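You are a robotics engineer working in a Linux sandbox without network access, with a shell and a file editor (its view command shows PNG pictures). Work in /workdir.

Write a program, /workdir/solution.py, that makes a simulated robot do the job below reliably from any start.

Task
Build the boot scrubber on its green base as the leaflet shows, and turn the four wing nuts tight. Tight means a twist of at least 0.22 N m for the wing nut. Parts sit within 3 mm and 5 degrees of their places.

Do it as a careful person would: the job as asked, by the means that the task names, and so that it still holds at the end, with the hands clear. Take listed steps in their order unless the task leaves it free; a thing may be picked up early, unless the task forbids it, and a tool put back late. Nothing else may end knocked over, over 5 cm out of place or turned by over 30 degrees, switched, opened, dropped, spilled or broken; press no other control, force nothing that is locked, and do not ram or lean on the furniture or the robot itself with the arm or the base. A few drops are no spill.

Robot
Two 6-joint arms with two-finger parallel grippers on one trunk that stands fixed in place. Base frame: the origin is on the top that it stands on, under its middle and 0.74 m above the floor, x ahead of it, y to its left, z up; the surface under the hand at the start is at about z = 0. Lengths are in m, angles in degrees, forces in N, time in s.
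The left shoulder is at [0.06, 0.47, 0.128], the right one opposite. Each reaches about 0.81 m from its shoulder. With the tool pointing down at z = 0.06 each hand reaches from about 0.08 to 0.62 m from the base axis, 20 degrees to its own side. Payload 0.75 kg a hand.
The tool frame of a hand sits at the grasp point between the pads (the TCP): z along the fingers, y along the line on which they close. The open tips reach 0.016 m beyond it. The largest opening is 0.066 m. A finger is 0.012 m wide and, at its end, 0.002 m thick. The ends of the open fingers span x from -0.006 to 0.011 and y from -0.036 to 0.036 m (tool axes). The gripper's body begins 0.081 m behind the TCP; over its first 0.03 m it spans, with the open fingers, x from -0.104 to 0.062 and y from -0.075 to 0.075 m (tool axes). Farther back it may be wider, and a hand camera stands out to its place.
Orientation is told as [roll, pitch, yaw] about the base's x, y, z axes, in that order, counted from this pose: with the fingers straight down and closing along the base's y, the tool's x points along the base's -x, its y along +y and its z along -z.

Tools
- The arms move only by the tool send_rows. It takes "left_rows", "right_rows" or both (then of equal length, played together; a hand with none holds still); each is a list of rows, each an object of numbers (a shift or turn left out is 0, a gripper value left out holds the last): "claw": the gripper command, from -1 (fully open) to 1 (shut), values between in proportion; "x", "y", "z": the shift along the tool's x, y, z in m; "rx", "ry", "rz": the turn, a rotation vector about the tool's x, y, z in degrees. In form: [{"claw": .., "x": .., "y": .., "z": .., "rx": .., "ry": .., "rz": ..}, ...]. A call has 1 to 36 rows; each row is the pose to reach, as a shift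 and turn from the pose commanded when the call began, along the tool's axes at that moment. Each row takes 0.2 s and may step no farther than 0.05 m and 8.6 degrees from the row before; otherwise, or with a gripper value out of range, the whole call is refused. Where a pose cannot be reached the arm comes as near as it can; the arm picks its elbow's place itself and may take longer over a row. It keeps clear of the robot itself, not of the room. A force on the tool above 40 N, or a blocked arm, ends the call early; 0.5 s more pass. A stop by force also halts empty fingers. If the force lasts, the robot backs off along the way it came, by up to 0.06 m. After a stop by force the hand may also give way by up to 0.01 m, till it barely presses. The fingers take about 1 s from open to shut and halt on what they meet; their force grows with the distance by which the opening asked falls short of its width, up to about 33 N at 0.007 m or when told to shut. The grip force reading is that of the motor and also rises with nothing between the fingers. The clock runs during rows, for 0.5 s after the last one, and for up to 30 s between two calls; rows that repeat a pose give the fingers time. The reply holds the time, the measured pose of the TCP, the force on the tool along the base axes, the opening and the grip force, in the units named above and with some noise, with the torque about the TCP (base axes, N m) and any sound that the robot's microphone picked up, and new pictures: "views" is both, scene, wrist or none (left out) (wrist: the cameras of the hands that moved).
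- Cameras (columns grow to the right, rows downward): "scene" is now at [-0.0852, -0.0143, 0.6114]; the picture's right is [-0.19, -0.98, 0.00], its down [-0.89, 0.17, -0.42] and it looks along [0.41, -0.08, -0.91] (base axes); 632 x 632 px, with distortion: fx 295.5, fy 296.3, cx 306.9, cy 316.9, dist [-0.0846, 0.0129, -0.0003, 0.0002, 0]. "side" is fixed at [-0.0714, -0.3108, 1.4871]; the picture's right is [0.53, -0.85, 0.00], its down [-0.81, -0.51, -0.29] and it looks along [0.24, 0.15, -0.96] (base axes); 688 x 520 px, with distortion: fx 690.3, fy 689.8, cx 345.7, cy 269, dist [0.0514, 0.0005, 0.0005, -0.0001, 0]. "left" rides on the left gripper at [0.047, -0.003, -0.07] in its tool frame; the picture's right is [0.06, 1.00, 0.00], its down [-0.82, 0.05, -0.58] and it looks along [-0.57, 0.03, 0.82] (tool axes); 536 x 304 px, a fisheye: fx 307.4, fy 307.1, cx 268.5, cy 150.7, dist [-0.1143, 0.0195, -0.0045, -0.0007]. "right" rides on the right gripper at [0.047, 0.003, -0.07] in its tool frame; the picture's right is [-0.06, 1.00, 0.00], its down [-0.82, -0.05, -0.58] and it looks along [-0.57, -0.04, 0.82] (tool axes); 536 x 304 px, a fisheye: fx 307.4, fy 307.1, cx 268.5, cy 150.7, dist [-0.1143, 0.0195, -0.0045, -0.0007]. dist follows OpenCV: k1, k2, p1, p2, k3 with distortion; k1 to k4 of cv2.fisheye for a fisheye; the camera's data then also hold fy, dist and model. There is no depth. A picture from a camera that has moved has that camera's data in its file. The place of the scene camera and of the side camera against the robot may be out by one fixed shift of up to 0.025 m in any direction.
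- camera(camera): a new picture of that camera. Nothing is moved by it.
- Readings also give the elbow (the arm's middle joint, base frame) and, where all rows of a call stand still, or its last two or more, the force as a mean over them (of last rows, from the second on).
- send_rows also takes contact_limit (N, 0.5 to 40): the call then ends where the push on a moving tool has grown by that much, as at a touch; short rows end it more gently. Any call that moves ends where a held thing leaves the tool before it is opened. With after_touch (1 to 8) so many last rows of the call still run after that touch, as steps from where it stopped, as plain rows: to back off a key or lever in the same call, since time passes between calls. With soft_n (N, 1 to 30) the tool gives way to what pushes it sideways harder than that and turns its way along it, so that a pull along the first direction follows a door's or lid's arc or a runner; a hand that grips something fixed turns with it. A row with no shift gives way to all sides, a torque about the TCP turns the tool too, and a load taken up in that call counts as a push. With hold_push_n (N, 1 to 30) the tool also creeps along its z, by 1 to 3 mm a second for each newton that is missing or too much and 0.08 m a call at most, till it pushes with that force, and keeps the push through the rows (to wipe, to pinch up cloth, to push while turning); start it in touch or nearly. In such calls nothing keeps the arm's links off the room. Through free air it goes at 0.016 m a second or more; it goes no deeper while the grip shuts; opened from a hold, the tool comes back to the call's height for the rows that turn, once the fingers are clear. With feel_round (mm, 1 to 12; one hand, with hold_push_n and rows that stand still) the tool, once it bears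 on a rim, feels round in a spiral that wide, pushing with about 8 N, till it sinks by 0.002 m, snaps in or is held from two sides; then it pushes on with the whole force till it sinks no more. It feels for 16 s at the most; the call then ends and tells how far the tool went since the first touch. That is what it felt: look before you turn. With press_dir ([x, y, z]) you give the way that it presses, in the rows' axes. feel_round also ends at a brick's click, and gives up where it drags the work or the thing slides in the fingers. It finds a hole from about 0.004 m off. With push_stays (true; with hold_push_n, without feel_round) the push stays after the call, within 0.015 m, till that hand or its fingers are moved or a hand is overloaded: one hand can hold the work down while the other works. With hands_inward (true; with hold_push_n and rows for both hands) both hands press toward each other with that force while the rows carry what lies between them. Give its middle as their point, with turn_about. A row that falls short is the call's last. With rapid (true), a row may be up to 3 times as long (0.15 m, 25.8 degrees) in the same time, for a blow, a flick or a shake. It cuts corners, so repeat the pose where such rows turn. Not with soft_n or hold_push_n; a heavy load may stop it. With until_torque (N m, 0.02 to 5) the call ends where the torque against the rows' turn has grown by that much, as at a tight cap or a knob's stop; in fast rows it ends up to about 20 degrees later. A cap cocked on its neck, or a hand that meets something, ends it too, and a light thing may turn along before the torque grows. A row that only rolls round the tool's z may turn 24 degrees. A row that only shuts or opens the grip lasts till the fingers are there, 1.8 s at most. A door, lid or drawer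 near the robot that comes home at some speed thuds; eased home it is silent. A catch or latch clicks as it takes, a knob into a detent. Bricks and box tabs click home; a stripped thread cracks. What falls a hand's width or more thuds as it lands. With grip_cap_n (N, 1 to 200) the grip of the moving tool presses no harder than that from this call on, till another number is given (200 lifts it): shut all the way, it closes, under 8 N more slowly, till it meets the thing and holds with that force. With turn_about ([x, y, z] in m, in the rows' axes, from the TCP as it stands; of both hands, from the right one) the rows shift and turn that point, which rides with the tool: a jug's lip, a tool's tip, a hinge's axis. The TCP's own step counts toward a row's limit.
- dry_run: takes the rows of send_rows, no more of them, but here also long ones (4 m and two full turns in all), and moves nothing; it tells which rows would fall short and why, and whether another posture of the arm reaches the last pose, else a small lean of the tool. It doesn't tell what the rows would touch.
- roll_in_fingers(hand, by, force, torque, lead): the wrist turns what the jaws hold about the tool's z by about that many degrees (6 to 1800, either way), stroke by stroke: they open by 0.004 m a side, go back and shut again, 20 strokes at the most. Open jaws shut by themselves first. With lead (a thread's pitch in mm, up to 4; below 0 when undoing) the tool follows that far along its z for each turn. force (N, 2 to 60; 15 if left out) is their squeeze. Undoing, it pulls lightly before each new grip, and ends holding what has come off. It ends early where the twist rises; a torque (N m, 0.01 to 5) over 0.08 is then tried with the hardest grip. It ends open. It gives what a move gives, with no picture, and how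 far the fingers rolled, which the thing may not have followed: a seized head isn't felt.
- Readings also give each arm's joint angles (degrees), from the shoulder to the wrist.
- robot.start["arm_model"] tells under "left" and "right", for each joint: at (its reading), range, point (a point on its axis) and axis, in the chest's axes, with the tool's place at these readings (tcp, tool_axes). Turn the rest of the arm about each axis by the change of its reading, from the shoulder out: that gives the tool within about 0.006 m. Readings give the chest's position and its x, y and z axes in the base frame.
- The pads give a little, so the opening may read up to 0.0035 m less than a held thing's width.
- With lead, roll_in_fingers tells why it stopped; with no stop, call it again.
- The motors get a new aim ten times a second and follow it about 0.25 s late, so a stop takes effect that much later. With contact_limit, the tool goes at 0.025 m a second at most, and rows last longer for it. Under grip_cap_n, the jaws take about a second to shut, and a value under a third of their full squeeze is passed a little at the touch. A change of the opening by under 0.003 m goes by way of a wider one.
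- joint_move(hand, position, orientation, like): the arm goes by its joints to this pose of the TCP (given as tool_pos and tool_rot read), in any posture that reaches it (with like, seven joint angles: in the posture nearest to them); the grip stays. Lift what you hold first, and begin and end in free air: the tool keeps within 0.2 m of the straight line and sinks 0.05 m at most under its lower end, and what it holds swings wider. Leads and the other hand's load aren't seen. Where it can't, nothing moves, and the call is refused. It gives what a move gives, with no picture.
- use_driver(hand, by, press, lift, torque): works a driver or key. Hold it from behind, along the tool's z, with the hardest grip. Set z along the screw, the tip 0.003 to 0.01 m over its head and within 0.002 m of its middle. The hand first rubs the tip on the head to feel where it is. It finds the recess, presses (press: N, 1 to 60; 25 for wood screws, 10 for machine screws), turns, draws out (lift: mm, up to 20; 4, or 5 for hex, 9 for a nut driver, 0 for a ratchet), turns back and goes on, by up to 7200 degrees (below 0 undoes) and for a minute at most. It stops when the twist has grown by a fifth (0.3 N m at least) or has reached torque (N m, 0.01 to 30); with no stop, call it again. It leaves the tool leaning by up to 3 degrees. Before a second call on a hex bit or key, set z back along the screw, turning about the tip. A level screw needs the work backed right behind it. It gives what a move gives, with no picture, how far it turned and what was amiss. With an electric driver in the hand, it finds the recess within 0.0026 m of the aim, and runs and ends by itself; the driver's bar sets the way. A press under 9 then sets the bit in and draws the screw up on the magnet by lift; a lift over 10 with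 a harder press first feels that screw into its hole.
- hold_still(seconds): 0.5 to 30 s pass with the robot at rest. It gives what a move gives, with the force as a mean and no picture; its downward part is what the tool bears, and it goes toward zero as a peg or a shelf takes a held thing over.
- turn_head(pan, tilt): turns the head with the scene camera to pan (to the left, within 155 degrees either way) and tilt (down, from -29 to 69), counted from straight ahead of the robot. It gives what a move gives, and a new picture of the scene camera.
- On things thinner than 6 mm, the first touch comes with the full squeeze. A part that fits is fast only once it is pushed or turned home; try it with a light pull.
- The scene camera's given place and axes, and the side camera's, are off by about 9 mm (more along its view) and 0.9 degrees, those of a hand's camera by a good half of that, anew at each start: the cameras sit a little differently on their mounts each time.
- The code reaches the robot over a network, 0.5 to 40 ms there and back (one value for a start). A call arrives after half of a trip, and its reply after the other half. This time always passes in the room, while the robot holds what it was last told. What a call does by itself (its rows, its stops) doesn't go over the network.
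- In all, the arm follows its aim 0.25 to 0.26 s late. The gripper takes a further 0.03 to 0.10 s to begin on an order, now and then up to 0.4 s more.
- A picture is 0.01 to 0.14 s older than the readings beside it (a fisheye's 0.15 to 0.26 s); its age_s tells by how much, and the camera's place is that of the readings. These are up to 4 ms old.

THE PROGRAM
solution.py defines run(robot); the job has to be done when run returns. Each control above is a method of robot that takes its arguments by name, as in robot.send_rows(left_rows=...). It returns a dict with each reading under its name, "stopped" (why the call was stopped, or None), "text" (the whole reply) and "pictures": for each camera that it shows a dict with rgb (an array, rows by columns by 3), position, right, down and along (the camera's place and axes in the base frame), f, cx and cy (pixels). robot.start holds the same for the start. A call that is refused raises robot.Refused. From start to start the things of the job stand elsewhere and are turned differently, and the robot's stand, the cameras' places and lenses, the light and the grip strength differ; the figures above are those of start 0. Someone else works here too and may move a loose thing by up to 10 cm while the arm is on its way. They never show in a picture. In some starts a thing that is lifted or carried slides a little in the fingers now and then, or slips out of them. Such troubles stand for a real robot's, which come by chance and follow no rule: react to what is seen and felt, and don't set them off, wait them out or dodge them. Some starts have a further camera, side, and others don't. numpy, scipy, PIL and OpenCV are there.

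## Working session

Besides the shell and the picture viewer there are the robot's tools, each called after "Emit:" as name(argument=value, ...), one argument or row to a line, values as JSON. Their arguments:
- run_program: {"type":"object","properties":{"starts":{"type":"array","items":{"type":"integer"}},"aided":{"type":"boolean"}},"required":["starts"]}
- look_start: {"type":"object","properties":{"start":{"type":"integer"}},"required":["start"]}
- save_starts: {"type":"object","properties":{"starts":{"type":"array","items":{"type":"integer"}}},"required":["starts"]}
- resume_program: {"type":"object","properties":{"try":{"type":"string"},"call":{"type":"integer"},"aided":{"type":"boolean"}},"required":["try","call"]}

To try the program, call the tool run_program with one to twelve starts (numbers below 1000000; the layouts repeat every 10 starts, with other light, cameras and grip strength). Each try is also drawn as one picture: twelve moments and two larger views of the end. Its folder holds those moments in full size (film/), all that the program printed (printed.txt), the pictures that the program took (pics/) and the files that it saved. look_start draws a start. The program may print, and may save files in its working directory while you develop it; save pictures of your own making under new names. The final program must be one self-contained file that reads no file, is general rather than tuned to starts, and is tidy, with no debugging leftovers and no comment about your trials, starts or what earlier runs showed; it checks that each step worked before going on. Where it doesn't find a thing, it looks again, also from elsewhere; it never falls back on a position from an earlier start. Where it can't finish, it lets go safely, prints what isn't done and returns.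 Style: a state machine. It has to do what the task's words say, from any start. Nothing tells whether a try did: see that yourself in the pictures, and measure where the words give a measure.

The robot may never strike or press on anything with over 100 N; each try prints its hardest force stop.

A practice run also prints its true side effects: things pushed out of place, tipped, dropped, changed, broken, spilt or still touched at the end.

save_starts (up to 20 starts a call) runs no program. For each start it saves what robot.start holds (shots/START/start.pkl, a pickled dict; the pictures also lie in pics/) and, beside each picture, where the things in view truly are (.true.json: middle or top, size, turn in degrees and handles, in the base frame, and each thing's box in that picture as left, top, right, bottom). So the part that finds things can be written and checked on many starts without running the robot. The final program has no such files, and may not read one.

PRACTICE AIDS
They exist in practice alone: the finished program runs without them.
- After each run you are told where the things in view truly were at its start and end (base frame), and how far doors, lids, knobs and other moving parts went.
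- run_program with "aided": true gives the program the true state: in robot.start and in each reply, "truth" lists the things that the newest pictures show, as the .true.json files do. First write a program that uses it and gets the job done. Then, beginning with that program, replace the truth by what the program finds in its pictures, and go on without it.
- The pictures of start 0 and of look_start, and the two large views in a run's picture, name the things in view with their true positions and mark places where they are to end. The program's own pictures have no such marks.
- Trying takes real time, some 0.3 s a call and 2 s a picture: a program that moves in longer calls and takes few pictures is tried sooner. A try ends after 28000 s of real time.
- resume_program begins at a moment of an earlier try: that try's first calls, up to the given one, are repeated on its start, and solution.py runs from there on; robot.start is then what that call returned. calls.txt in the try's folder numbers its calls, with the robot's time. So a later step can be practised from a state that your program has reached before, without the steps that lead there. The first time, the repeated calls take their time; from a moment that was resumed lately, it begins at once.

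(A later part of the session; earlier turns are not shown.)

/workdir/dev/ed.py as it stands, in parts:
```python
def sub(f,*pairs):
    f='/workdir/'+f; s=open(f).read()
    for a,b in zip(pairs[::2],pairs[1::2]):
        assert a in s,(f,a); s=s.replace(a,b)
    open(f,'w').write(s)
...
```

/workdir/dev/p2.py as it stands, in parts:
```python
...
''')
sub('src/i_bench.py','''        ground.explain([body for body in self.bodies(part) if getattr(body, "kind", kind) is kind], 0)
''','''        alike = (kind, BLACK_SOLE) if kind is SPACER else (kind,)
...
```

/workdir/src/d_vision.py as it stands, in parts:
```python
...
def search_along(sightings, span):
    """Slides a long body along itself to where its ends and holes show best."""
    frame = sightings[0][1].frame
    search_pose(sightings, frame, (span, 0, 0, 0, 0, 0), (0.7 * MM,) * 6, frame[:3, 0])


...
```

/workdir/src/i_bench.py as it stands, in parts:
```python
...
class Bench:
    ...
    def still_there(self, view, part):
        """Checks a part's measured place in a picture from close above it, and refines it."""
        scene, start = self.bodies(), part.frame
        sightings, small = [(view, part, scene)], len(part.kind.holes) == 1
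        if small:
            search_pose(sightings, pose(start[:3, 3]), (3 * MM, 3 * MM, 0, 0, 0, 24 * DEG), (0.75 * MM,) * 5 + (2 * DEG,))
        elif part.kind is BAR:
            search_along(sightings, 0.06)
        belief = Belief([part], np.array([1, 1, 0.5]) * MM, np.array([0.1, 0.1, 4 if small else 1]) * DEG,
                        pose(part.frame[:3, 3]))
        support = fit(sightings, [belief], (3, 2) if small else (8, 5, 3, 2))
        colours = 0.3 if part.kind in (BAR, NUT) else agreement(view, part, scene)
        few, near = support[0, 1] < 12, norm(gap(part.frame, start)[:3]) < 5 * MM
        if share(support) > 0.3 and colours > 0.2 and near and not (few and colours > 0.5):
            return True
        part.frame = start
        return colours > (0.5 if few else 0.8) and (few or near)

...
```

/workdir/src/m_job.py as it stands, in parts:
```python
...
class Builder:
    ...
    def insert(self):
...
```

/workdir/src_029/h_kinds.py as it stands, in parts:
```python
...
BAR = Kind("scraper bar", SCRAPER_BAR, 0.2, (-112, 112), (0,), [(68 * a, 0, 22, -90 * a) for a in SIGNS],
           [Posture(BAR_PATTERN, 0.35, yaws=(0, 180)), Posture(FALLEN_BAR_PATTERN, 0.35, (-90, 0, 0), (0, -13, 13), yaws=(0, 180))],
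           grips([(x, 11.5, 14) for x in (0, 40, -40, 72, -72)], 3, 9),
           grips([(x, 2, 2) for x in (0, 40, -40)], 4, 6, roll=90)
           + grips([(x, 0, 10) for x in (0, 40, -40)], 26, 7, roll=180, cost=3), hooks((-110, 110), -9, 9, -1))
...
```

```bash
cd /workdir; cat > /tmp/e1.py <<'E'
import sys; sys.path.insert(0,'/workdir/dev')
from ed import *
sub('src/i_bench.py','''        elif part.kind is BAR:
            search_along(sightings, 0.06)
''','')
E
python3 /tmp/e1.py; cat dev/lib.py | head -30; cd dev; time python3 t72.py 2>&1 | tail -45
```

```text
import glob,pickle,os,sys,json,time
SRC=os.environ.get('SRC','/workdir/src')
def source(upto='z'):
    return ''.join(open(f).read() for f in sorted(glob.glob(SRC+'/[a-z]_*.py')) if os.path.basename(f)[0]<=upto)
for _f in sorted(glob.glob(SRC+'/[a-z]_*.py')): exec(compile(open(_f).read(),_f,'exec'))
np.set_printoptions(precision=3,suppress=True,linewidth=170)
from mont import mont
def draw(view,bodies,scene,scale=2,reach=2,crop=None,gamma=1.0):
    im=np.clip((view.rgb[...,::-1]/255)**gamma*255,0,255).astype(np.uint8)
    im=cv2.resize(im,None,fx=scale,fy=scale,interpolation=cv2.INTER_CUBIC)
    for b in bodies:
        e=Edges(view,b,scene)
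        if not len(e.points): continue
        off,tr=e.search(reach)
        for p,o,t in zip(e.pixels,off,tr):
            c=(0,255,0) if t>0.25 and abs(o)<0.5 else (0,255,255) if t>0.25 and abs(o)<1 else (0,0,255) if t>0.25 else (255,0,255)
            q=(p+0.5)*scale-0.5
            cv2.circle(im,(int(q[0]*8),int(q[1]*8)),8,c,-1,cv2.LINE_AA,3)
    if crop is not None:
        x0,y0,x1,y1=[max(0,int(c*scale)) for c in crop]; im=im[y0:y1,x0:x1]
    return im
R0=np.diag([-1.,1,-1])
def tool(r,side): return pose(r[side+'_tool_pos'],Rotation.from_euler('xyz',r[side+'_tool_rot'],degrees=True).as_matrix()@R0)
PAL=np.array([(200,200,200),(0,160,0),(60,140,220),(0,0,0),(0,0,255),(0,255,255),(80,80,80),(255,0,255),(255,255,255),(255,120,0),(255,120,0),(255,120,0)],np.uint8)
def pics_of(run):
    """my call counter -> picture file"""
    d='/workdir/runs/'+run; files=sorted((f for f in glob.glob(d+'/pics/*.png') if not os.path.basename(f).startswith('000')),key=lambda f:int(os.path.basename(f).split('_')[0]))
    calls=[int(l.split()[0]) for l in open(d+'/calls.txt') if l.split()[-1] in('camera','turn_head')]
    return dict(zip(calls,files)),len(calls),len(files)
def load_pic(f):
50 
51 217 pin  -0.3 -0.5 -0 st  0.1 | 250 pin  -0.2 -0.5 -0 st  1.0
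52 261 pin  0.3 0.3 -0 st  -0.3 | 321 pin  -0.4 0.1 -0 st  -0.2
53 204 pin  -0.2 1.3 -0 st  -1.0 | 263 pin  -0.2 1.4 -0 st  1.0
54 321 pin  0.5 0.5 -0 st  0.1 | 359 pin  -0.7 -0.2 -0 st  -0.2 | 486 pin  0.8 0.3 -0 st  0.9 | 614 pin  0.2 0.6 0 st  -0.4
55 206 pin  0.0 0.4 -0 st  -0.4 | 243 pin  -0.0 -0.5 -0 st  0.1
56 202 pin  0.8 0.2 0 st  -0.1 | 301 pin  -0.7 -0.4 0 st  0.7 | 336 pin  -0.4 1.0 -0 st  -0.9
57 201 pin  -0.6 0.7 0 st  -1.0
58 
59 208 pin  -0.7 0.7 -0 st  0.8 | 250 pin  -0.8 0.6 -0 st  0.3
70 242 pin  -0.7 1.1 -0 st  1.9 | 262 pin  0.1 0.4 0 st  -1.0 | 302 pin  0.3 1.2 -0 st  -0.0 | 320 pin  0.1 0.4 -0 st  -0.5
71 220 pin  0.6 -0.1 -0 st  -0.4 | 255 pin  0.6 0.0 0 st  0.0
72 271 pin  -2.0 -0.3 -0 st  1.4 | 309 pin  1.5 0.9 0 st  -1.5
73 227 pin  0.6 0.4 -0 st  -0.4 | 267 pin  0.6 0.4 0 st  0.3
74 207 pin  -0.4 0.9 0 st  1.8 | 248 pin  -0.1 0.1 -0 st  0.8 | 272 pin  -0.0 1.0 -0 st  -0.2
75 208 pin  0.5 0.4 0 st  -1.2 | 242 pin  -0.5 -0.3 -0 st  0.8
76 214 pin  1.7 -2.2 -0 st  1.3 | 252 pin  1.4 -0.8 -0 st  -0.6
77 200 pin  -0.0 -0.5 -0 st  0.2 | 302 pin  0.5 0.3 -0 st  0.2
78 254 pin  -0.0 1.5 0 st  0.7 | 274 pin  -0.5 -0.6 -0 st  1.1 | 313 pin  -0.5 0.6 -0 st  -0.8 | 331 pin  0.1 0.6 -0 st  0.6
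79 227 pin  -0.1 -1.0 180 st  -0.2 | 245 pin  0.1 1.7 -1 st  -0.2 | 279 pin  -0.0 0.9 -0 st  -0.9
80 244 pin  0.5 -0.0 0 st  -0.4 | 263 pin  0.6 0.1 0 st  0.9 | 299 pin  0.8 0.6 -0 st  -0.9 | 318 pin  0.5 0.1 0 st  0.7
81 209 pin  0.2 -0.0 -0 st  -0.6 | 243 pin  50.5 0.6 0 st  0.4 | 343 pin  -0.1 -0.0 -0 st  0.7
82 248 pin  -1.2 -0.7 0 st  1.0 | 288 pin  -1.4 -0.6 0 st  -0.1
83 198 pin  0.1 0.4 -0 st  -0.3 | 235 pin  0.2 0.5 -0 st  0.3
84 204 pin  0.3 -1.1 -0 st  0.5 | 238 pin  -1.2 -0.5 -0 st  -1.6
85 209 pin  -0.2 0.2 -0 st  -0.8 | 246 pin  0.5 0.1 0 st  -0.1
86 215 pin  -0.8 1.0 -0 st  0.3 | 251 pin  -0.2 -0.0 -0 st  -0.5
87 195 pin  -0.1 -0.6 -0 st  0.1 | 283 pin  0.5 0.3 -0 st  -0.9 | 316 pin  -0.1 -0.6 -0 st  0.7
88 266 pin  0.2 0.6 -0 st  0.5 | 285 pin  0.2 -0.5 0 st  0.6 | 355 pin  -0.2 0.4 0 st  0.9 | 389 pin  -0.6 0.2 0 st  -1.2 | 406 pin  -0.3 0.4 0 st  0.7
89 220 pin  0.1 0.9 0 st  -0.0 | 256 pin  -1.2 0.4 0 st  -0.4
90 287 pin  -0.3 -0.8 -0 st  -1.2 | 307 pin  -0.1 0.2 0 st  -1.0 | 347 pin  -0.2 -0.5 -0 st  -0.6 | 367 pin  -0.2 0.3 -0 st  -0.5
91 199 pin  0.5 -0.1 -0 st  -0.1 | 236 pin  0.4 0.0 -0 st  -0.4
real	0m49.110s
user	0m49.004s
sys	0m2.671s
```

```bash
cd /workdir; cat dev/t69.py; cat dev/dbg.py | head -150; cat dev/lg.sh
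```

```text
from rec import *
R=[]
for d in sorted(glob.glob('/workdir/runs/02[289]_start*')):
    run=os.path.basename(d); st=None; G=[]
    for c,t,s in loglines(run):
        if s.startswith('== '): st=s.split()[1]; G=[]
        if st!='run_down': continue
        if 'glide' in s: G.append((nums(s.split(' z ')[1])[0],nums(s.split('err')[1])[:6]))
        if 'open' in s and ' 54.0' in s: G=[]
        if 'open' in s and ' 0.0 ->' in s and len(G)>1:
            R.append((run,c,nums(s)[-1],G[1][1],G[-1][1],len(G)-1))
print(len(R))
w=np.array([r[2] for r in R]); f=np.array([r[3] for r in R]); l=np.array([r[4] for r in R]); n=np.array([r[5] for r in R])
print('settles',np.bincount(n))
def q(a): return np.percentile(a,[0,0.5,5,50,95,99.5,100]).round(1)
print('first z',q(f[:,2]),'xy',q(norm(f[:,:2]))); print('last z',q(l[:,2]),'xy',q(norm(l[:,:2])))
for lo,hi in ((-10,-3),(-3,-1),(-1,1),(1,2),(2,3),(3,4),(4,6),(6,12)):
    m=(l[:,2]>=lo)&(l[:,2]<hi); print(lo,hi,m.sum(),(w[m]<5).sum())
for r in R:
    if not 13<r[2]<21.5: print(r)
from lib import *
SC=np.array([1e3,1e3,1e3,1/DEG,1/DEG,1/DEG])
_log=[None]; CALLS=[0]; NOW=[0.0]; TRUTH={}; _n=[0]
def log(*a):
    if _log[0] is None: _log[0]=open('log.txt','a')
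    print('[%d %.0f c%.0f]'%(CALLS[0],NOW[0],time.process_time()),*[np.round(x,2) if isinstance(x,(np.ndarray,float)) else x for x in a],file=_log[0],flush=True)
class Spy:
    def __init__(s,robot): s._r=robot; s.start=robot.start; s.Refused=robot.Refused; s.last=robot.start
    def __getattr__(s,name):
        f=getattr(s._r,name)
        def g(**k):
            r=f(**k); CALLS[0]+=1; NOW[0]=r.get('time_s',NOW[0]); s.last=r
            if r.get('truth'): TRUTH['now']=r['truth']
            t=r.get('text','')
            if r.get('stopped') or 'out of reach' in t or any(not a.startswith(('left','right','chest','pictures','truth','text','head','time_s','stopped','taken','stops so far')) for a in r): log('!!',name,(r.get('stopped') or '')[:90],{a:b for a,b in r.items() if not a.startswith(('left','right','chest','pictures','truth','text','head','time_s','stopped','stops so far'))},[a for a in r if 'reach' in a])
            return r
        return g
def overlay(view,bodies,scene,scale=1.0):
    im=cv2.resize(np.ascontiguousarray(view.rgb[...,::-1]),None,fx=scale,fy=scale,interpolation=cv2.INTER_CUBIC)
    for b in bodies:
        e=Edges(view,b,scene)
        if not len(e.points): continue
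        off,tr=e.search(2)
        for p,o,t in zip(e.pixels,off,tr):
            c=(0,255,0) if t>0.25 and abs(o)<0.5 else (0,255,255) if t>0.25 and abs(o)<1 else (0,0,255) if t>0.25 else (255,0,255)
            q=(p+0.5)*scale-0.5; cv2.circle(im,(int(q[0]*8),int(q[1]*8)),6,c,-1,cv2.LINE_AA,3)
    return im
def snap(tag,ims):
    h=max(i.shape[0] for i in ims); name='d%03d_%d_%s.jpg'%(CALLS[0],_n[0],tag); _n[0]=(_n[0]+1)%10
    cv2.imwrite(name,np.hstack([np.pad(i,((0,h-i.shape[0]),(0,0),(0,0))) for i in ims]),[1,90]); return name
_fit=fit
def fit(sightings,beliefs,reaches=(6,3,2)):
    s=_fit(sightings,beliefs,reaches); tag=sys._getframe(1).f_code.co_name
    if tag not in ('place_head','find_leaflet','sight_fingers'):
        V=list(dict.fromkeys(v for v,_,_ in sightings))
        name=snap(tag,[overlay(v,[b for w,b,_ in sightings if w is v],[c for w,_,c in sightings if w is v][0],1.5) for v in V])
    else: name=tag
    if tag!='place_head': log('   fit',name,' '.join('%.0f/%.0f'%tuple(x[:2]) for x in s),*['| '+' '.join('%.1f'%x for x in b.strain()*b.sigma*SC) for b in beliefs])
    return s
def truth_of(part):
    name=part.kind.name.split()[-2:]; c=carry(part.frame,(lambda p:(p.min(0)+p.max(0))/2)(np.concatenate([s.corners for s in part.solids])))
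    T=[t for t in TRUTH.get('now',[]) if name[0] in t['name']]
    if not T: return 'no truth'
    t=min(T,key=lambda t:norm(np.array(t['centre'])-c))
    return 'truth-est %s yaw %.1f'%(((np.array(t['centre'])-c)*1e3).round(1),wrap(t['yaw']*DEG-yaw_of(part.frame),np.pi/2)/DEG)
def save_state(b):
    c=b.cell; B=b.bench
    pickle.dump(dict(arms=[(a.calibration,a.mount,a.trim,a.finger_sighting,a.base_sightings) for a in b.arms],base=B.base.frame,leaf=[l.frame for l in B.leaflet],head=(B.head_shift,B.head_turn),
        parts=[(p.kind.name,p.frame,p.seat) for p in B.parts],astray=[p.astray for p in B.parts],racks=[r.frame for r in B.racks],upset=[k.name for k in B.upset],unexplained=B.unexplained,step=None if b.surveyed_for is None else [k.name for k in b.surveyed_for],calls=CALLS[0]),open('state_%d.pkl'%CALLS[0],'wb'))
def load_state(b,path):
    S=pickle.load(open(path,'rb')); B=b.bench; CALLS[0]=S['calls']
    for a,s in zip(b.arms,S['arms']): a.calibration,a.mount,a.trim,a.finger_sighting,a.base_sightings=s; a.lose_aim()
    B.base=Body(BASE,S['base']); B.leaflet=[Body(LEAFLET,f) for f in S['leaf']]; B.head_shift,B.head_turn=S['head']; B.parts=[]
    for n,f,seat in S['parts']:
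        p=Part([k for k in SEARCH_ORDER if k.name==n][0],f); p.seat=seat; B.parts.append(p); p.solids=SPUN_NUT if seat is not None and p.kind is NUT else p.solids
    for p,a in zip(B.parts,S.get('astray',[])): p.astray=a
    b.surveyed_for=[k for k in SEARCH_ORDER if k.name in S['step']] if isinstance(S['step'],list) else None; b.ready=True
    B.upset={k for k in SEARCH_ORDER if k.name in S.get('upset',[])}; B.racks=[Body(RACK,flattened(f)) for f in S.get('racks',[])]; B.unexplained=S.get('unexplained',B.unexplained)
def wrap_log(cls,name,after):
    f=getattr(cls,name)
    def g(self,*a,**k):
        r=f(self,*a,**k); after(self,r,*a,**k); return r
    g.__name__=name; setattr(cls,name,g)
def _glide(arm,r,tool,*a,**k):
    if VERBOSE: log('     glide',arm.side[0],'z %.1f'%(tool[2,3]*1e3),'err',(gap(arm.tool,tool)*SC).round(1),'F',arm.reply[arm.side+'_wrist_force'],'o %.1f'%(arm.opening*1e3),'STOP' if r else '')
VERBOSE=True
wrap_log(Arm,'glide',_glide)
wrap_log(Cell,'survey',lambda c,r,*a,**k:log('stock',' '.join('%s(%d,%d)'%(p.kind.name[:3],*(p.frame[:2,3]*1e3)) for p in c.bench.parts if p.seat is None)))
wrap_log(Cell,'adjust',lambda c,r:log('adjust',r,c.bench.base.frame[:3,3]*1e3,yaw_of(c.bench.base.frame)/DEG))
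wrap_log(Builder,'measure_held',lambda b,r,**k:log('  held %.2f'%r,b.watching,'from target',(gap(b.move.part.frame,b.move.target)*SC).round(1),'in hand',(gap(inverse(b.move.grip.tool@b.cell.held[b.move.arm][1]),pose())*SC).round(1)))
_ag=agreement
def agreement(view,body,scene):
    a=_ag(view,body,scene); log('   agree %.2f'%a,sys._getframe(1).f_code.co_name); return a
MOVES=[]
_send=Arm.send
def send(arm,aims,opening=None,**o):
    before=(NOW[0],arm.aim,arm.reading,arm.aim_age<np.inf); r=_send(arm,aims,opening,**o)
    MOVES.append((arm.side,before,np.array(aims,np.float32),NOW[0],arm.reading,arm.load,bool(r),sys._getframe(1).f_locals.get('free',False),sys._getframe(1).f_locals.get('last'),arm.trim.copy(),o)); return r
Arm.send=send
def drive(robot,resume=None,until=None,prepare=None):
    import traceback
    robot=Spy(robot); t=time.time()
    if resume and 'left' not in robot.start.get('pictures',{}) or resume and 'right' not in robot.start['pictures'] or resume and 'left_tool_pos' not in robot.start:
        r=dict(robot._r.hold_still(seconds=0.5)); r['pictures']={s:robot._r.camera(camera=s)['pictures'][s] for s in SHOULDERS}; robot.start=r
    b=Builder(robot); state=b.get_ready
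    if resume: load_state(b,resume); b.cell.adjust(); CALLS[0]+=3; state=b.choose
    if prepare: prepare(b)
    while state:
        name=state.__name__
        if name=='choose': save_state(b)
        if until and until(b,name): break
        m=b.move; log('==',name,*([m.arm.side,m.part.kind.name,'seat',m.seat,'tilt %.0f'%(m.grip.tilt/DEG),'at',(m.part.frame[:3,3]*1e3).round(),round(yaw_of(m.part.frame)/DEG),'to',(m.target[:2,3]*1e3).round()] if name in('inspect','grasp','draw_near') else []))
        def logged():
            try: return state()
            except Exception as e:
                log('SETBACK',name,repr(e),'' if isinstance(e,Setback) else traceback.format_exc()); raise
        logged.__name__=name
        try:
            if name in('finish','report'): state=b.advance(state)
            else: state=b.advance(logged)
        except Exception: print('CRASH',traceback.format_exc()[-300:]); break
    print('t %.0f calls %d'%(NOW[0],CALLS[0]))
    log('real %.0f'%(time.time()-t)); pickle.dump(MOVES,open('moves.pkl','wb')); return b
wrap_log(Builder,'twist_torque',lambda b,r:log('    torque',r,'J6 %.1f'%(b.move.arm.reading[5]/DEG),'z %.1f'%((b.move.arm.tool@inverse(b.move.grip.tool)-b.move.target)[2,3]*1e3),'o %.1f'%(b.move.arm.opening*1e3),'F',b.move.arm.reply[b.move.arm.side+'_wrist_force']))
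wrap_log(Bench,'still_there',lambda B,r,*a:log('  still_there',r))
wrap_log(Bench,'pinpoint',lambda B,r,v,p,*a:log('  pinpoint',r,(p.frame[:3,3]*1e3).round(1),round(yaw_of(p.frame)/DEG,1)))
wrap_log(Builder,'on_pegs',lambda b,r:log('  on_pegs',r))
wrap_log(Builder,'feel_around',lambda b,r,*a:log('  FEEL',a))
wrap_log(Arm,'set_opening',lambda a,r,o:log('     open',a.side[0],'%.1f -> %.1f'%(o*1e3,r*1e3)))
wrap_log(Cell,'go_and_see',lambda c,r,arm,*a,**k:log('  go_and_see',arm.side[0],r))
_trace=Bench.trace
def trace(B,views,part,radius):
    pickle.dump(dict(views=[(dict(rgb=v.rgb,f=v.focal[0],fy=v.focal[1],cx=v.centre[0],cy=v.centre[1],dist=v.dist,model='fisheye',position=v.eye,right=v.frame[:3,0],down=v.frame[:3,1],along=v.frame[:3,2]),[(_SOL.index(id(s.solids)),s.frame) for s in v.screens]) for v in views],
        base=B.base.frame,leaf=[l.frame for l in B.leaflet],racks=[r.frame for r in B.racks],parts=[(p.kind.name,p.frame,p.seat) for p in B.parts if p is not part],part=(part.kind.name,part.frame),radius=radius),open('hunt_%d.pkl'%CALLS[0],'wb'))
    r=_trace(B,views,part,radius); log('  TRACE',part.kind.name,r,len(views),(part.frame[:3,3]*1e3).round(),'up',part.frame[2,:3]); return r
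SOLIDS=[FINGERS[-1],FINGERS[1],ARM_FOOT,*ARM_LINKS,PALM]; _SOL=[id(s) for s in SOLIDS]
Bench.trace=trace
wrap_log(Bench,'track_base',lambda B,r,*a:log('  track_base',r,B.base.frame[:3,3]*1e3,yaw_of(B.base.frame)/DEG))
#!/bin/bash
# lg.sh run from to [filter-out regex]
awk -v a=$2 -v b=$3 '{c=substr($1,2)+0; if(c>=a&&c<=b) print}' /workdir/runs/$1/log.txt | grep -Ev "${4:-glide|   fit|torque|     open}" | cut -c1-${W:-170}
```

```bash
cd /workdir/dev; python3 t69.py 2>&1 | tail -40
```

```text
987
settles [  0 832  97  58]
first z [-6.3 -4.5 -1.2  0.2  2.1  4.   5. ] xy [0.  0.  0.2 0.6 1.4 2.1 8. ]
last z [-4.5 -2.6 -1.3  0.2  1.7  3.9  7.2] xy [0.  0.  0.1 0.6 1.1 1.5 8. ]
-10 -3 2 0
-3 -1 66 2
-1 1 758 0
1 2 127 1
2 3 25 2
3 4 4 0
4 6 4 2
6 12 1 1
('022_start52', 988, 0.0, [7.4, -3.0, 4.8, -0.1, -0.2, -0.8], [7.4, -3.0, 4.8, -0.1, -0.2, -0.8], 1)
('028_start72', 1027, 0.0, [0.2, 0.9, -2.7, 0.0, 0.0, -0.0], [0.6, 0.1, 2.4, 0.1, -0.2, -0.0], 2)
('028_start72', 1033, 35.0, [-1.7, -0.1, -1.2, -0.1, 0.2, 0.3], [0.1, -0.4, -0.7, -0.1, 0.2, 0.2], 2)
('028_start77', 1266, 2.9, [0.3, 0.2, -1.2, 0.1, 0.0, 0.1], [0.3, 0.2, -1.2, 0.1, 0.0, 0.1], 1)
('028_start77', 1273, 37.1, [-1.5, -1.0, 0.2, -0.2, 0.1, 0.2], [0.9, 0.5, 2.0, -0.0, -0.3, -0.0], 3)
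('028_start77', 1312, 2.9, [0.7, 0.4, -1.7, 0.1, -0.1, -0.2], [0.7, 0.4, -1.7, 0.1, -0.1, -0.2], 1)
('028_start77', 1319, 36.5, [-1.0, -0.5, 1.9, -0.2, -0.0, 0.2], [0.1, 0.2, 2.5, 0.0, 0.1, 0.3], 3)
('029_start82', 979, 0.0, [-0.4, -0.3, -3.3, -0.4, 0.2, -0.1], [-0.6, 0.3, 2.0, 0.2, -0.0, 0.2], 2)
('029_start82', 984, 35.7, [-0.1, 0.2, -1.1, -0.1, 0.1, 0.1], [-0.1, 0.2, -1.1, -0.1, 0.1, 0.1], 1)
('029_start82', 1024, 0.0, [-0.3, -0.2, -4.5, -0.4, 0.2, -0.3], [-0.2, -0.2, 7.2, 0.7, -0.2, -0.2], 3)
('029_start82', 1031, 35.4, [-0.7, -0.9, -3.0, -0.6, 0.2, 0.3], [-0.6, 0.2, -2.5, 0.0, 0.2, 0.3], 3)
('029_start82', 1064, 0.0, [-1.1, 0.5, -0.3, 0.0, 0.2, 0.3], [0.6, 0.5, 5.4, 0.7, -0.3, -0.0], 3)
('029_start82', 1071, 35.4, [0.7, -0.5, -5.3, -0.2, -0.1, 0.2], [-0.7, -0.8, -2.6, -0.3, 0.4, -0.0], 3)
('029_start88', 1257, 0.0, [0.3, 0.9, 3.3, 0.3, -0.3, -0.2], [0.3, -0.6, 1.8, 0.1, -0.2, 0.3], 3)
('029_start88', 1262, 37.3, [0.4, -0.5, -0.4, 0.2, -0.1, -0.2], [0.4, -0.5, -0.4, 0.2, -0.1, -0.2], 1)
```

```bash
cd /workdir; W=170 dev/lg.sh 029_start87 1090 1400 'glide|   fit|torque|     open|agree' | head -120; cat src/e_parts.py
```

```text
[1093 2567 c162] == count_in
[1093 2567 c162] == choose
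[1093 2567 c162] == review
[1099 2591 c164]   track_base True [318.05 101.     2.75] 0.76
[1099 2591 c164] == choose
[1099 2591 c164] == search
[1102 2603 c166]   track_base True [318.05 101.     2.75] 0.76
[1104 2608 c166] stock win(503,-48) win(627,-32)
[1104 2608 c166] == choose
[1104 2608 c166] == inspect right wing nut seat None tilt 16 at [503. -48.   0.] 171 to [140.   0.]
[1105 2615 c166]   go_and_see r True
[1106 2615 c167]   pinpoint True [502.  -47.5  -0.1] 152.2
[1106 2615 c167] == choose
[1106 2615 c167] == search
[1108 2623 c167]   go_and_see r True
[1110 2627 c167]   go_and_see r True
[1115 2649 c167]   go_and_see l True
[1116 2649 c167]   go_and_see l False
[1116 2649 c173]   TRACE wing nut True 3 [ 561. -172.   39.] up [ 0.42 -0.9  -0.08]
[1120 2676 c174]   go_and_see r True
[1121 2676 c174]   go_and_see r False
[1127 2700 c174]   go_and_see l True
[1128 2700 c174]   go_and_see l False
[1128 2700 c176]   TRACE wing nut False 2 [627. -32.   0.] up [0. 0. 1.]
[1128 2700 c176] == choose
[1128 2700 c176] == search
[1130 2707 c176] == choose
[1130 2707 c176] == search
[1138 2726 c177] == choose
[1138 2726 c177] == search
[1140 2730 c177] == choose
[1140 2730 c177] == search
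[1176 2831 c179] == choose
[1176 2831 c179] == search
[1176 2831 c179] SETBACK search Setback('no wing nut is found that can be taken') 
[1176 2831 c179] == recover
[1176 2831 c179] == choose
[1176 2831 c179] == review
[1179 2847 c180]   track_base True [318.01 100.95   2.75] 0.75
[1179 2847 c180] == choose
[1180 2849 c182]   track_base True [318.01 100.95   2.75] 0.75
[1182 2854 c182] stock win(503,-48)
[1182 2854 c182] == inspect right wing nut seat None tilt 16 at [503. -48.   0.] 171 to [140.   0.]
[1184 2867 c183]   go_and_see r True
[1185 2867 c187]   pinpoint True [502.3 -46.4  -0.2] 142.3
[1185 2867 c187] == choose
[1185 2867 c187] == inspect left wing nut seat None tilt 26 at [502. -46.  -0.] 142 to [420. 325.]
[1189 2897 c187]   go_and_see l True
[1190 2897 c190]   pinpoint True [502.9 -46.7  -0. ] 141.4
[1190 2897 c190] == grasp left wing nut seat None tilt 26 at [503. -47.  -0.] 141 to [420. 325.]
[1193 2903 c190]   still_there True
[1198 2913 c190] == lay_down
[1203 2929 c190] == choose
[1203 2929 c191] == inspect left wing nut seat 2 tilt 0 at [420. 325.   0.] 158 to [387. -10.]
[1205 2934 c191]   go_and_see l True
[1206 2934 c194]   pinpoint True [421.8 324.1  -0.2] 158.1
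[1206 2934 c194] == grasp left wing nut seat 2 tilt 0 at [422. 324.  -0.] 158 to [387. -10.]
[1208 2940 c194]   still_there True
[1213 2950 c194] == bring
[1217 2968 c194]   go_and_see r True
[1217 2968 c194] == align
[1219 2968 c195]   held 0.50 True from target [-0.5 -1.2 30.7 -5.4 -4.4 -0. ] in hand [ 0.9  0.1 -0.6 -0.  -1.   0.8]
[1223 2971 c196]   held 0.56 True from target [ 0.4  0.5 20.8 -5.7 -3.5  0. ] in hand [ 1.1  0.2 -0.1  0.  -0.4  0.8]
[1223 2971 c196] == insert
[1230 2980 c197]   held 0.50 True from target [ 0.   0.5  6.7 -5.7 -3.1  0. ] in hand [ 1.2  0.1  0.5 -0.   0.9  0.8]
[1230 2980 c197]   on_pegs True
[1230 2980 c197] == start_nut
[1237 3010 c197] == align
[1239 3010 c198]   held 0.57 True from target [ 1.8  0.3 28.3 -6.4 -4.8 -0. ] in hand [ 1.4  0.2  0.5 -0.   0.6  1.6]
[1243 3014 c199]   held 0.55 True from target [-1.2 -0.8 25.6 -6.6 -4.7  0. ] in hand [ 0.7  0.2 -1.3 -0.1  0.6  1.1]
[1243 3014 c199] == insert
[1248 3021 c200]   held 0.59 True from target [-0.2  0.2  8.2 -4.9 -3.5  0. ] in hand [ 0.9  0.3 -1.1 -0.2  0.4  0.6]
[1248 3021 c200]   on_pegs True
[1248 3021 c200] == start_nut
[1255 3051 c200] == align
[1257 3051 c201]   held 0.54 True from target [ 0.8  2.6 28.1 -6.  -4.2 -0. ] in hand [ 0.9  0.2 -1.5 -0.   0.3  0.9]
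[1261 3055 c202]   held 0.55 True from target [ 0.5 -0.5 22.2 -6.8 -4.3 -0. ] in hand [ 0.9  0.2 -1.2 -0.   0.7  1.1]
[1261 3055 c202] == insert
[1266 3061 c202]   held 0.53 True from target [-0.1 -0.5  8.3 -8.2 -3.9  0. ] in hand [ 0.3  0.2 -0.5 -0.2  3.8  0.3]
[1266 3061 c202]   on_pegs True
[1266 3061 c202] == start_nut
[1271 3076 c203] SETBACK start_nut ValueError('cannot convert float NaN to integer') Traceback (most recent call last):
[1271 3076 c203] == recover
[1272 3079 c203] == lay_down
[1278 3098 c203] == choose
[1278 3098 c203] == review
[1283 3122 c204]   track_base True [318.02 101.04   2.75] 0.79
[1283 3122 c204] == choose
[1284 3125 c206]   track_base True [318.02 101.04   2.75] 0.79
[1286 3130 c206] stock win(140,100)
[1286 3130 c206] == inspect left wing nut seat 2 tilt 0 at [140. 100.   0.] 112 to [388. -10.]
[1289 3143 c207]   go_and_see l True
[1290 3143 c210]   pinpoint True [140.5  99.4  -0.1] 113.3
[1290 3143 c210] == grasp left wing nut seat 2 tilt 0 at [140.  99.  -0.] 113 to [388. -10.]
[1292 3150 c211]   still_there True
[1297 3161 c211] == bring
[1301 3182 c211]   go_and_see r True
[1301 3182 c211] == align
[1303 3182 c212]   held 0.56 True from target [-0.5  0.3 30.6 -5.1 -4.5  0. ] in hand [ 1.2  0.2 -0.8 -0.2 -1.  -1.4]
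[1307 3186 c214]   held 0.64 True from target [ -0.1  -3.5  23.6 -13.2  -3.8   0. ] in hand [-2.8  0.3 -2.3  0.   6.9 -1.8]
[1307 3186 c214] == insert
[1307 3186 c214] SETBACK insert Setback('a pose is out of reach') 
[1307 3186 c214] == recover
[1308 3189 c214] == lay_down
[1315 3211 c214] == choose
[1315 3211 c214] == review
[1318 3226 c216]   track_base True [318.01 100.96   2.75] 0.77
[1318 3226 c216] == choose
[1321 3238 c218]   track_base True [318.01 100.96   2.75] 0.77
[1323 3243 c218] stock win(139,99)
[1323 3243 c218] == inspect left wing nut seat 2 tilt 0 at [139. 100.   0.] 0 to [388. -10.]
[1325 3255 c219]   go_and_see l True
[1326 3255 c222]   pinpoint True [141.  100.8  -0.2] 114.9
[1326 3255 c222] == grasp left wing nut seat 2 tilt 0 at [141. 101.  -0.] 115 to [388. -10.]
[1329 3262 c223]   still_there True
[1335 3273 c223] == bring
[1339 3294 c223]   go_and_see r True
[1339 3294 c223] == align
[1341 3294 c224]   held 0.57 True from target [-0.3 -0.  30.5 -5.1 -4.4  0. ] in hand [ 2.3  0.2 -2.2 -0.2 -1.6 -1.2]
[1345 3298 c226]   held 0.64 True from target [  0.2  -1.7  20.5 -12.6  -3.    0. ] in hand [-1.8  0.2 -3.9 -0.   6.4 -1.5]
# ---------------------------------------------------------------- the kit and the hands (mm)

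SIGNS = (-1, 1)
STUDS = [(68 * a, 112 * b) for a in SIGNS for b in SIGNS]
STUD_TOP, PIN_TOP, RACK_TOP, FEET = 121, 20, 14, 3 * MM
BASE = ([box((-94.7, 94.7), (-134.6, 134.6), (0, 6), GREEN)]
        + [lathe(x, y, [(10.4, 6), (10.4, 22)], GREEN) for x, y in STUDS]
        + [lathe(x, y, [(3.75, 22), (3.75, STUD_TOP - 0.8), (3, STUD_TOP)], STEEL) for x, y in STUDS]
        + [lathe(68 * a, y, [(2.5, 6), (2.5, PIN_TOP - 2), (1, PIN_TOP)], STEEL, 12)
           for a in SIGNS for y in (-69, -23, 23, 69)])


def sole_brush(colour):
    return [box((-85, 85), (-14, 14), (0, 16), WOOD), box((-46, 46), (-11, 11), (16, 45), colour, False),
            *(mouth(68 * a, 0, 16, 3.3) for a in SIGNS)]


SCRAPER_BAR = [box((-128, 128), (-13, 13), (0, 4), STEEL), box((-91, 91), (10, 13), (4, 31.9), BLADE),
               box((-91, 91), (10, 13), (31.9, 32), RIDGE), *(mouth(112 * a, 0, 4, 4.4, RIDGE) for a in SIGNS)]
SIDE_BRUSH = [box((-85, 85), (-17, 17), (0, 40), WOOD), box((-50, 50), (17, 46), (4, 36), YELLOW, False),
              *(mouth(68 * a, 0, 40, 4.4) for a in SIGNS)]
COVER_STRIP = [box((-85, 85), (-14, 14), (0, 8), GREEN), *(mouth(68 * a, 0, 8, 4.4) for a in SIGNS)]
RACK = [box((38 * a, 52 * a), (-22, 22), (0, RACK_TOP - 3), CLUTTER, False) for a in SIGNS]
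SPACER_TUBE = [lathe(0, 0, [(10.9, 0), (10.9, 35)], BLACK, 24), *(mouth(0, 0, z, 4.5) for z in (0, 35))]
WING = np.array([(8, 2), (15, 5.5), (19.5, 14), (19.3, 17), (17.3, 19), (13.5, 17.7), (8, 11.5)])
WING_NUT = [lathe(0, 0, [(8.8, 0.2), (8.5, 11.9)], STEEL), mouth(0, 0, 12, 8.5, RIDGE), mouth(0, 0, 12.1, 4.4),
            mouth(0, 0, 0.15, 8.7, RIDGE), mouth(0, 0, 0.05, 4.4),
            *(plate(WING * (a, 1), (-1.8, 1.8), BLADE) for a in SIGNS),
            *(plate(np.r_[WING[i:i + 2], WING[i:i + 2] + (0, 0.15)] * (a, 1), (-1.8, 1.8), RIDGE)
              for a in SIGNS for i in (4, 5))]
SPUN_NUT = [lathe(0, 0, [(14, 0), (20, 12), (20, 19)], CLUTTER, 12, False)]
LEAFLET = [plate([(0, 0), (157, 260), (165, 255), (10, 0)], (-217, 217), PAPER)]
PALM = [box((-20, 20), (-75, 75), (-110, -81), CLUTTER, False), box((-38, 32), (-30, 30), (-225, -95), CLUTTER, False),
        box((-104, -38), (-22, 22), (-140, -98), CLUTTER, False), box((20, 62), (-12, 12), (-92, -72), CLUTTER, False)]
ARM_FOOT = [lathe(0, 0, [(108, -128), (108, -120), (72, -50)], CLUTTER, 8, False),
            box((-200, -60), (-50, 50), (-128, -60), CLUTTER, False)]
ARM_LINKS = ([box((-32, 32), (-58, 58), (-55, 18), CLUTTER, False)],
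             [box((-24, 24), (-42, 42), (-15, 318), CLUTTER, False), box((-24, 80), (-52, 52), (255, 322), CLUTTER, False)],
             [box((-20, 205), (-48, 48), (-22, 24), CLUTTER, False)],
             [box((-100, 18), (-36, 36), (-22, 24), CLUTTER, False)])
POLE = [plate([(-27, 0), (27, 0), (-90, 450), (-170, 450)], (-27, 27), CLUTTER, False), lathe(0, 0, [(50, 0), (50, 30)], CLUTTER, 8, False)]


def finger(side, sections, material):
    """The finger on the given side of a shut hand, from (z, x span, y span) sections."""
    return Solid(np.array([(x, side * y, z) for z, xs, ys in sections for x in xs for y in ys]) * MM,
                 material, material != CLUTTER)


FINGER_TIP = [(16, (-1.4, 8.6), (0, 1.6)), (-25, (-16.3, 16.7), (4.1, 19.5))]
FINGER_ROOT = [(-25, (-17, 17.5), (4, 20)), (-58, (-28, 28), (2, 28)), (-81, (-22, 22), (0, 40))]
FINGER_TIPS = {side: [finger(side, FINGER_TIP, BLACK)] for side in SIGNS}
FINGERS = {side: [finger(side, FINGER_TIP, CLUTTER), finger(side, FINGER_ROOT, CLUTTER)] for side in SIGNS}


def finger_bodies(tool, opening, shapes=FINGERS):
    return [Body(shapes[side], tool @ pose(side * opening / 2 * Y)) for side in SIGNS]


def arm_bodies(side, joints, opening):
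    *links, tool = link_poses(side, joints)
    return [Body(ARM_FOOT, pose(SHOULDERS[side])), *map(Body, ARM_LINKS, links), Body(PALM, tool),
            *finger_bodies(tool, opening)]
```

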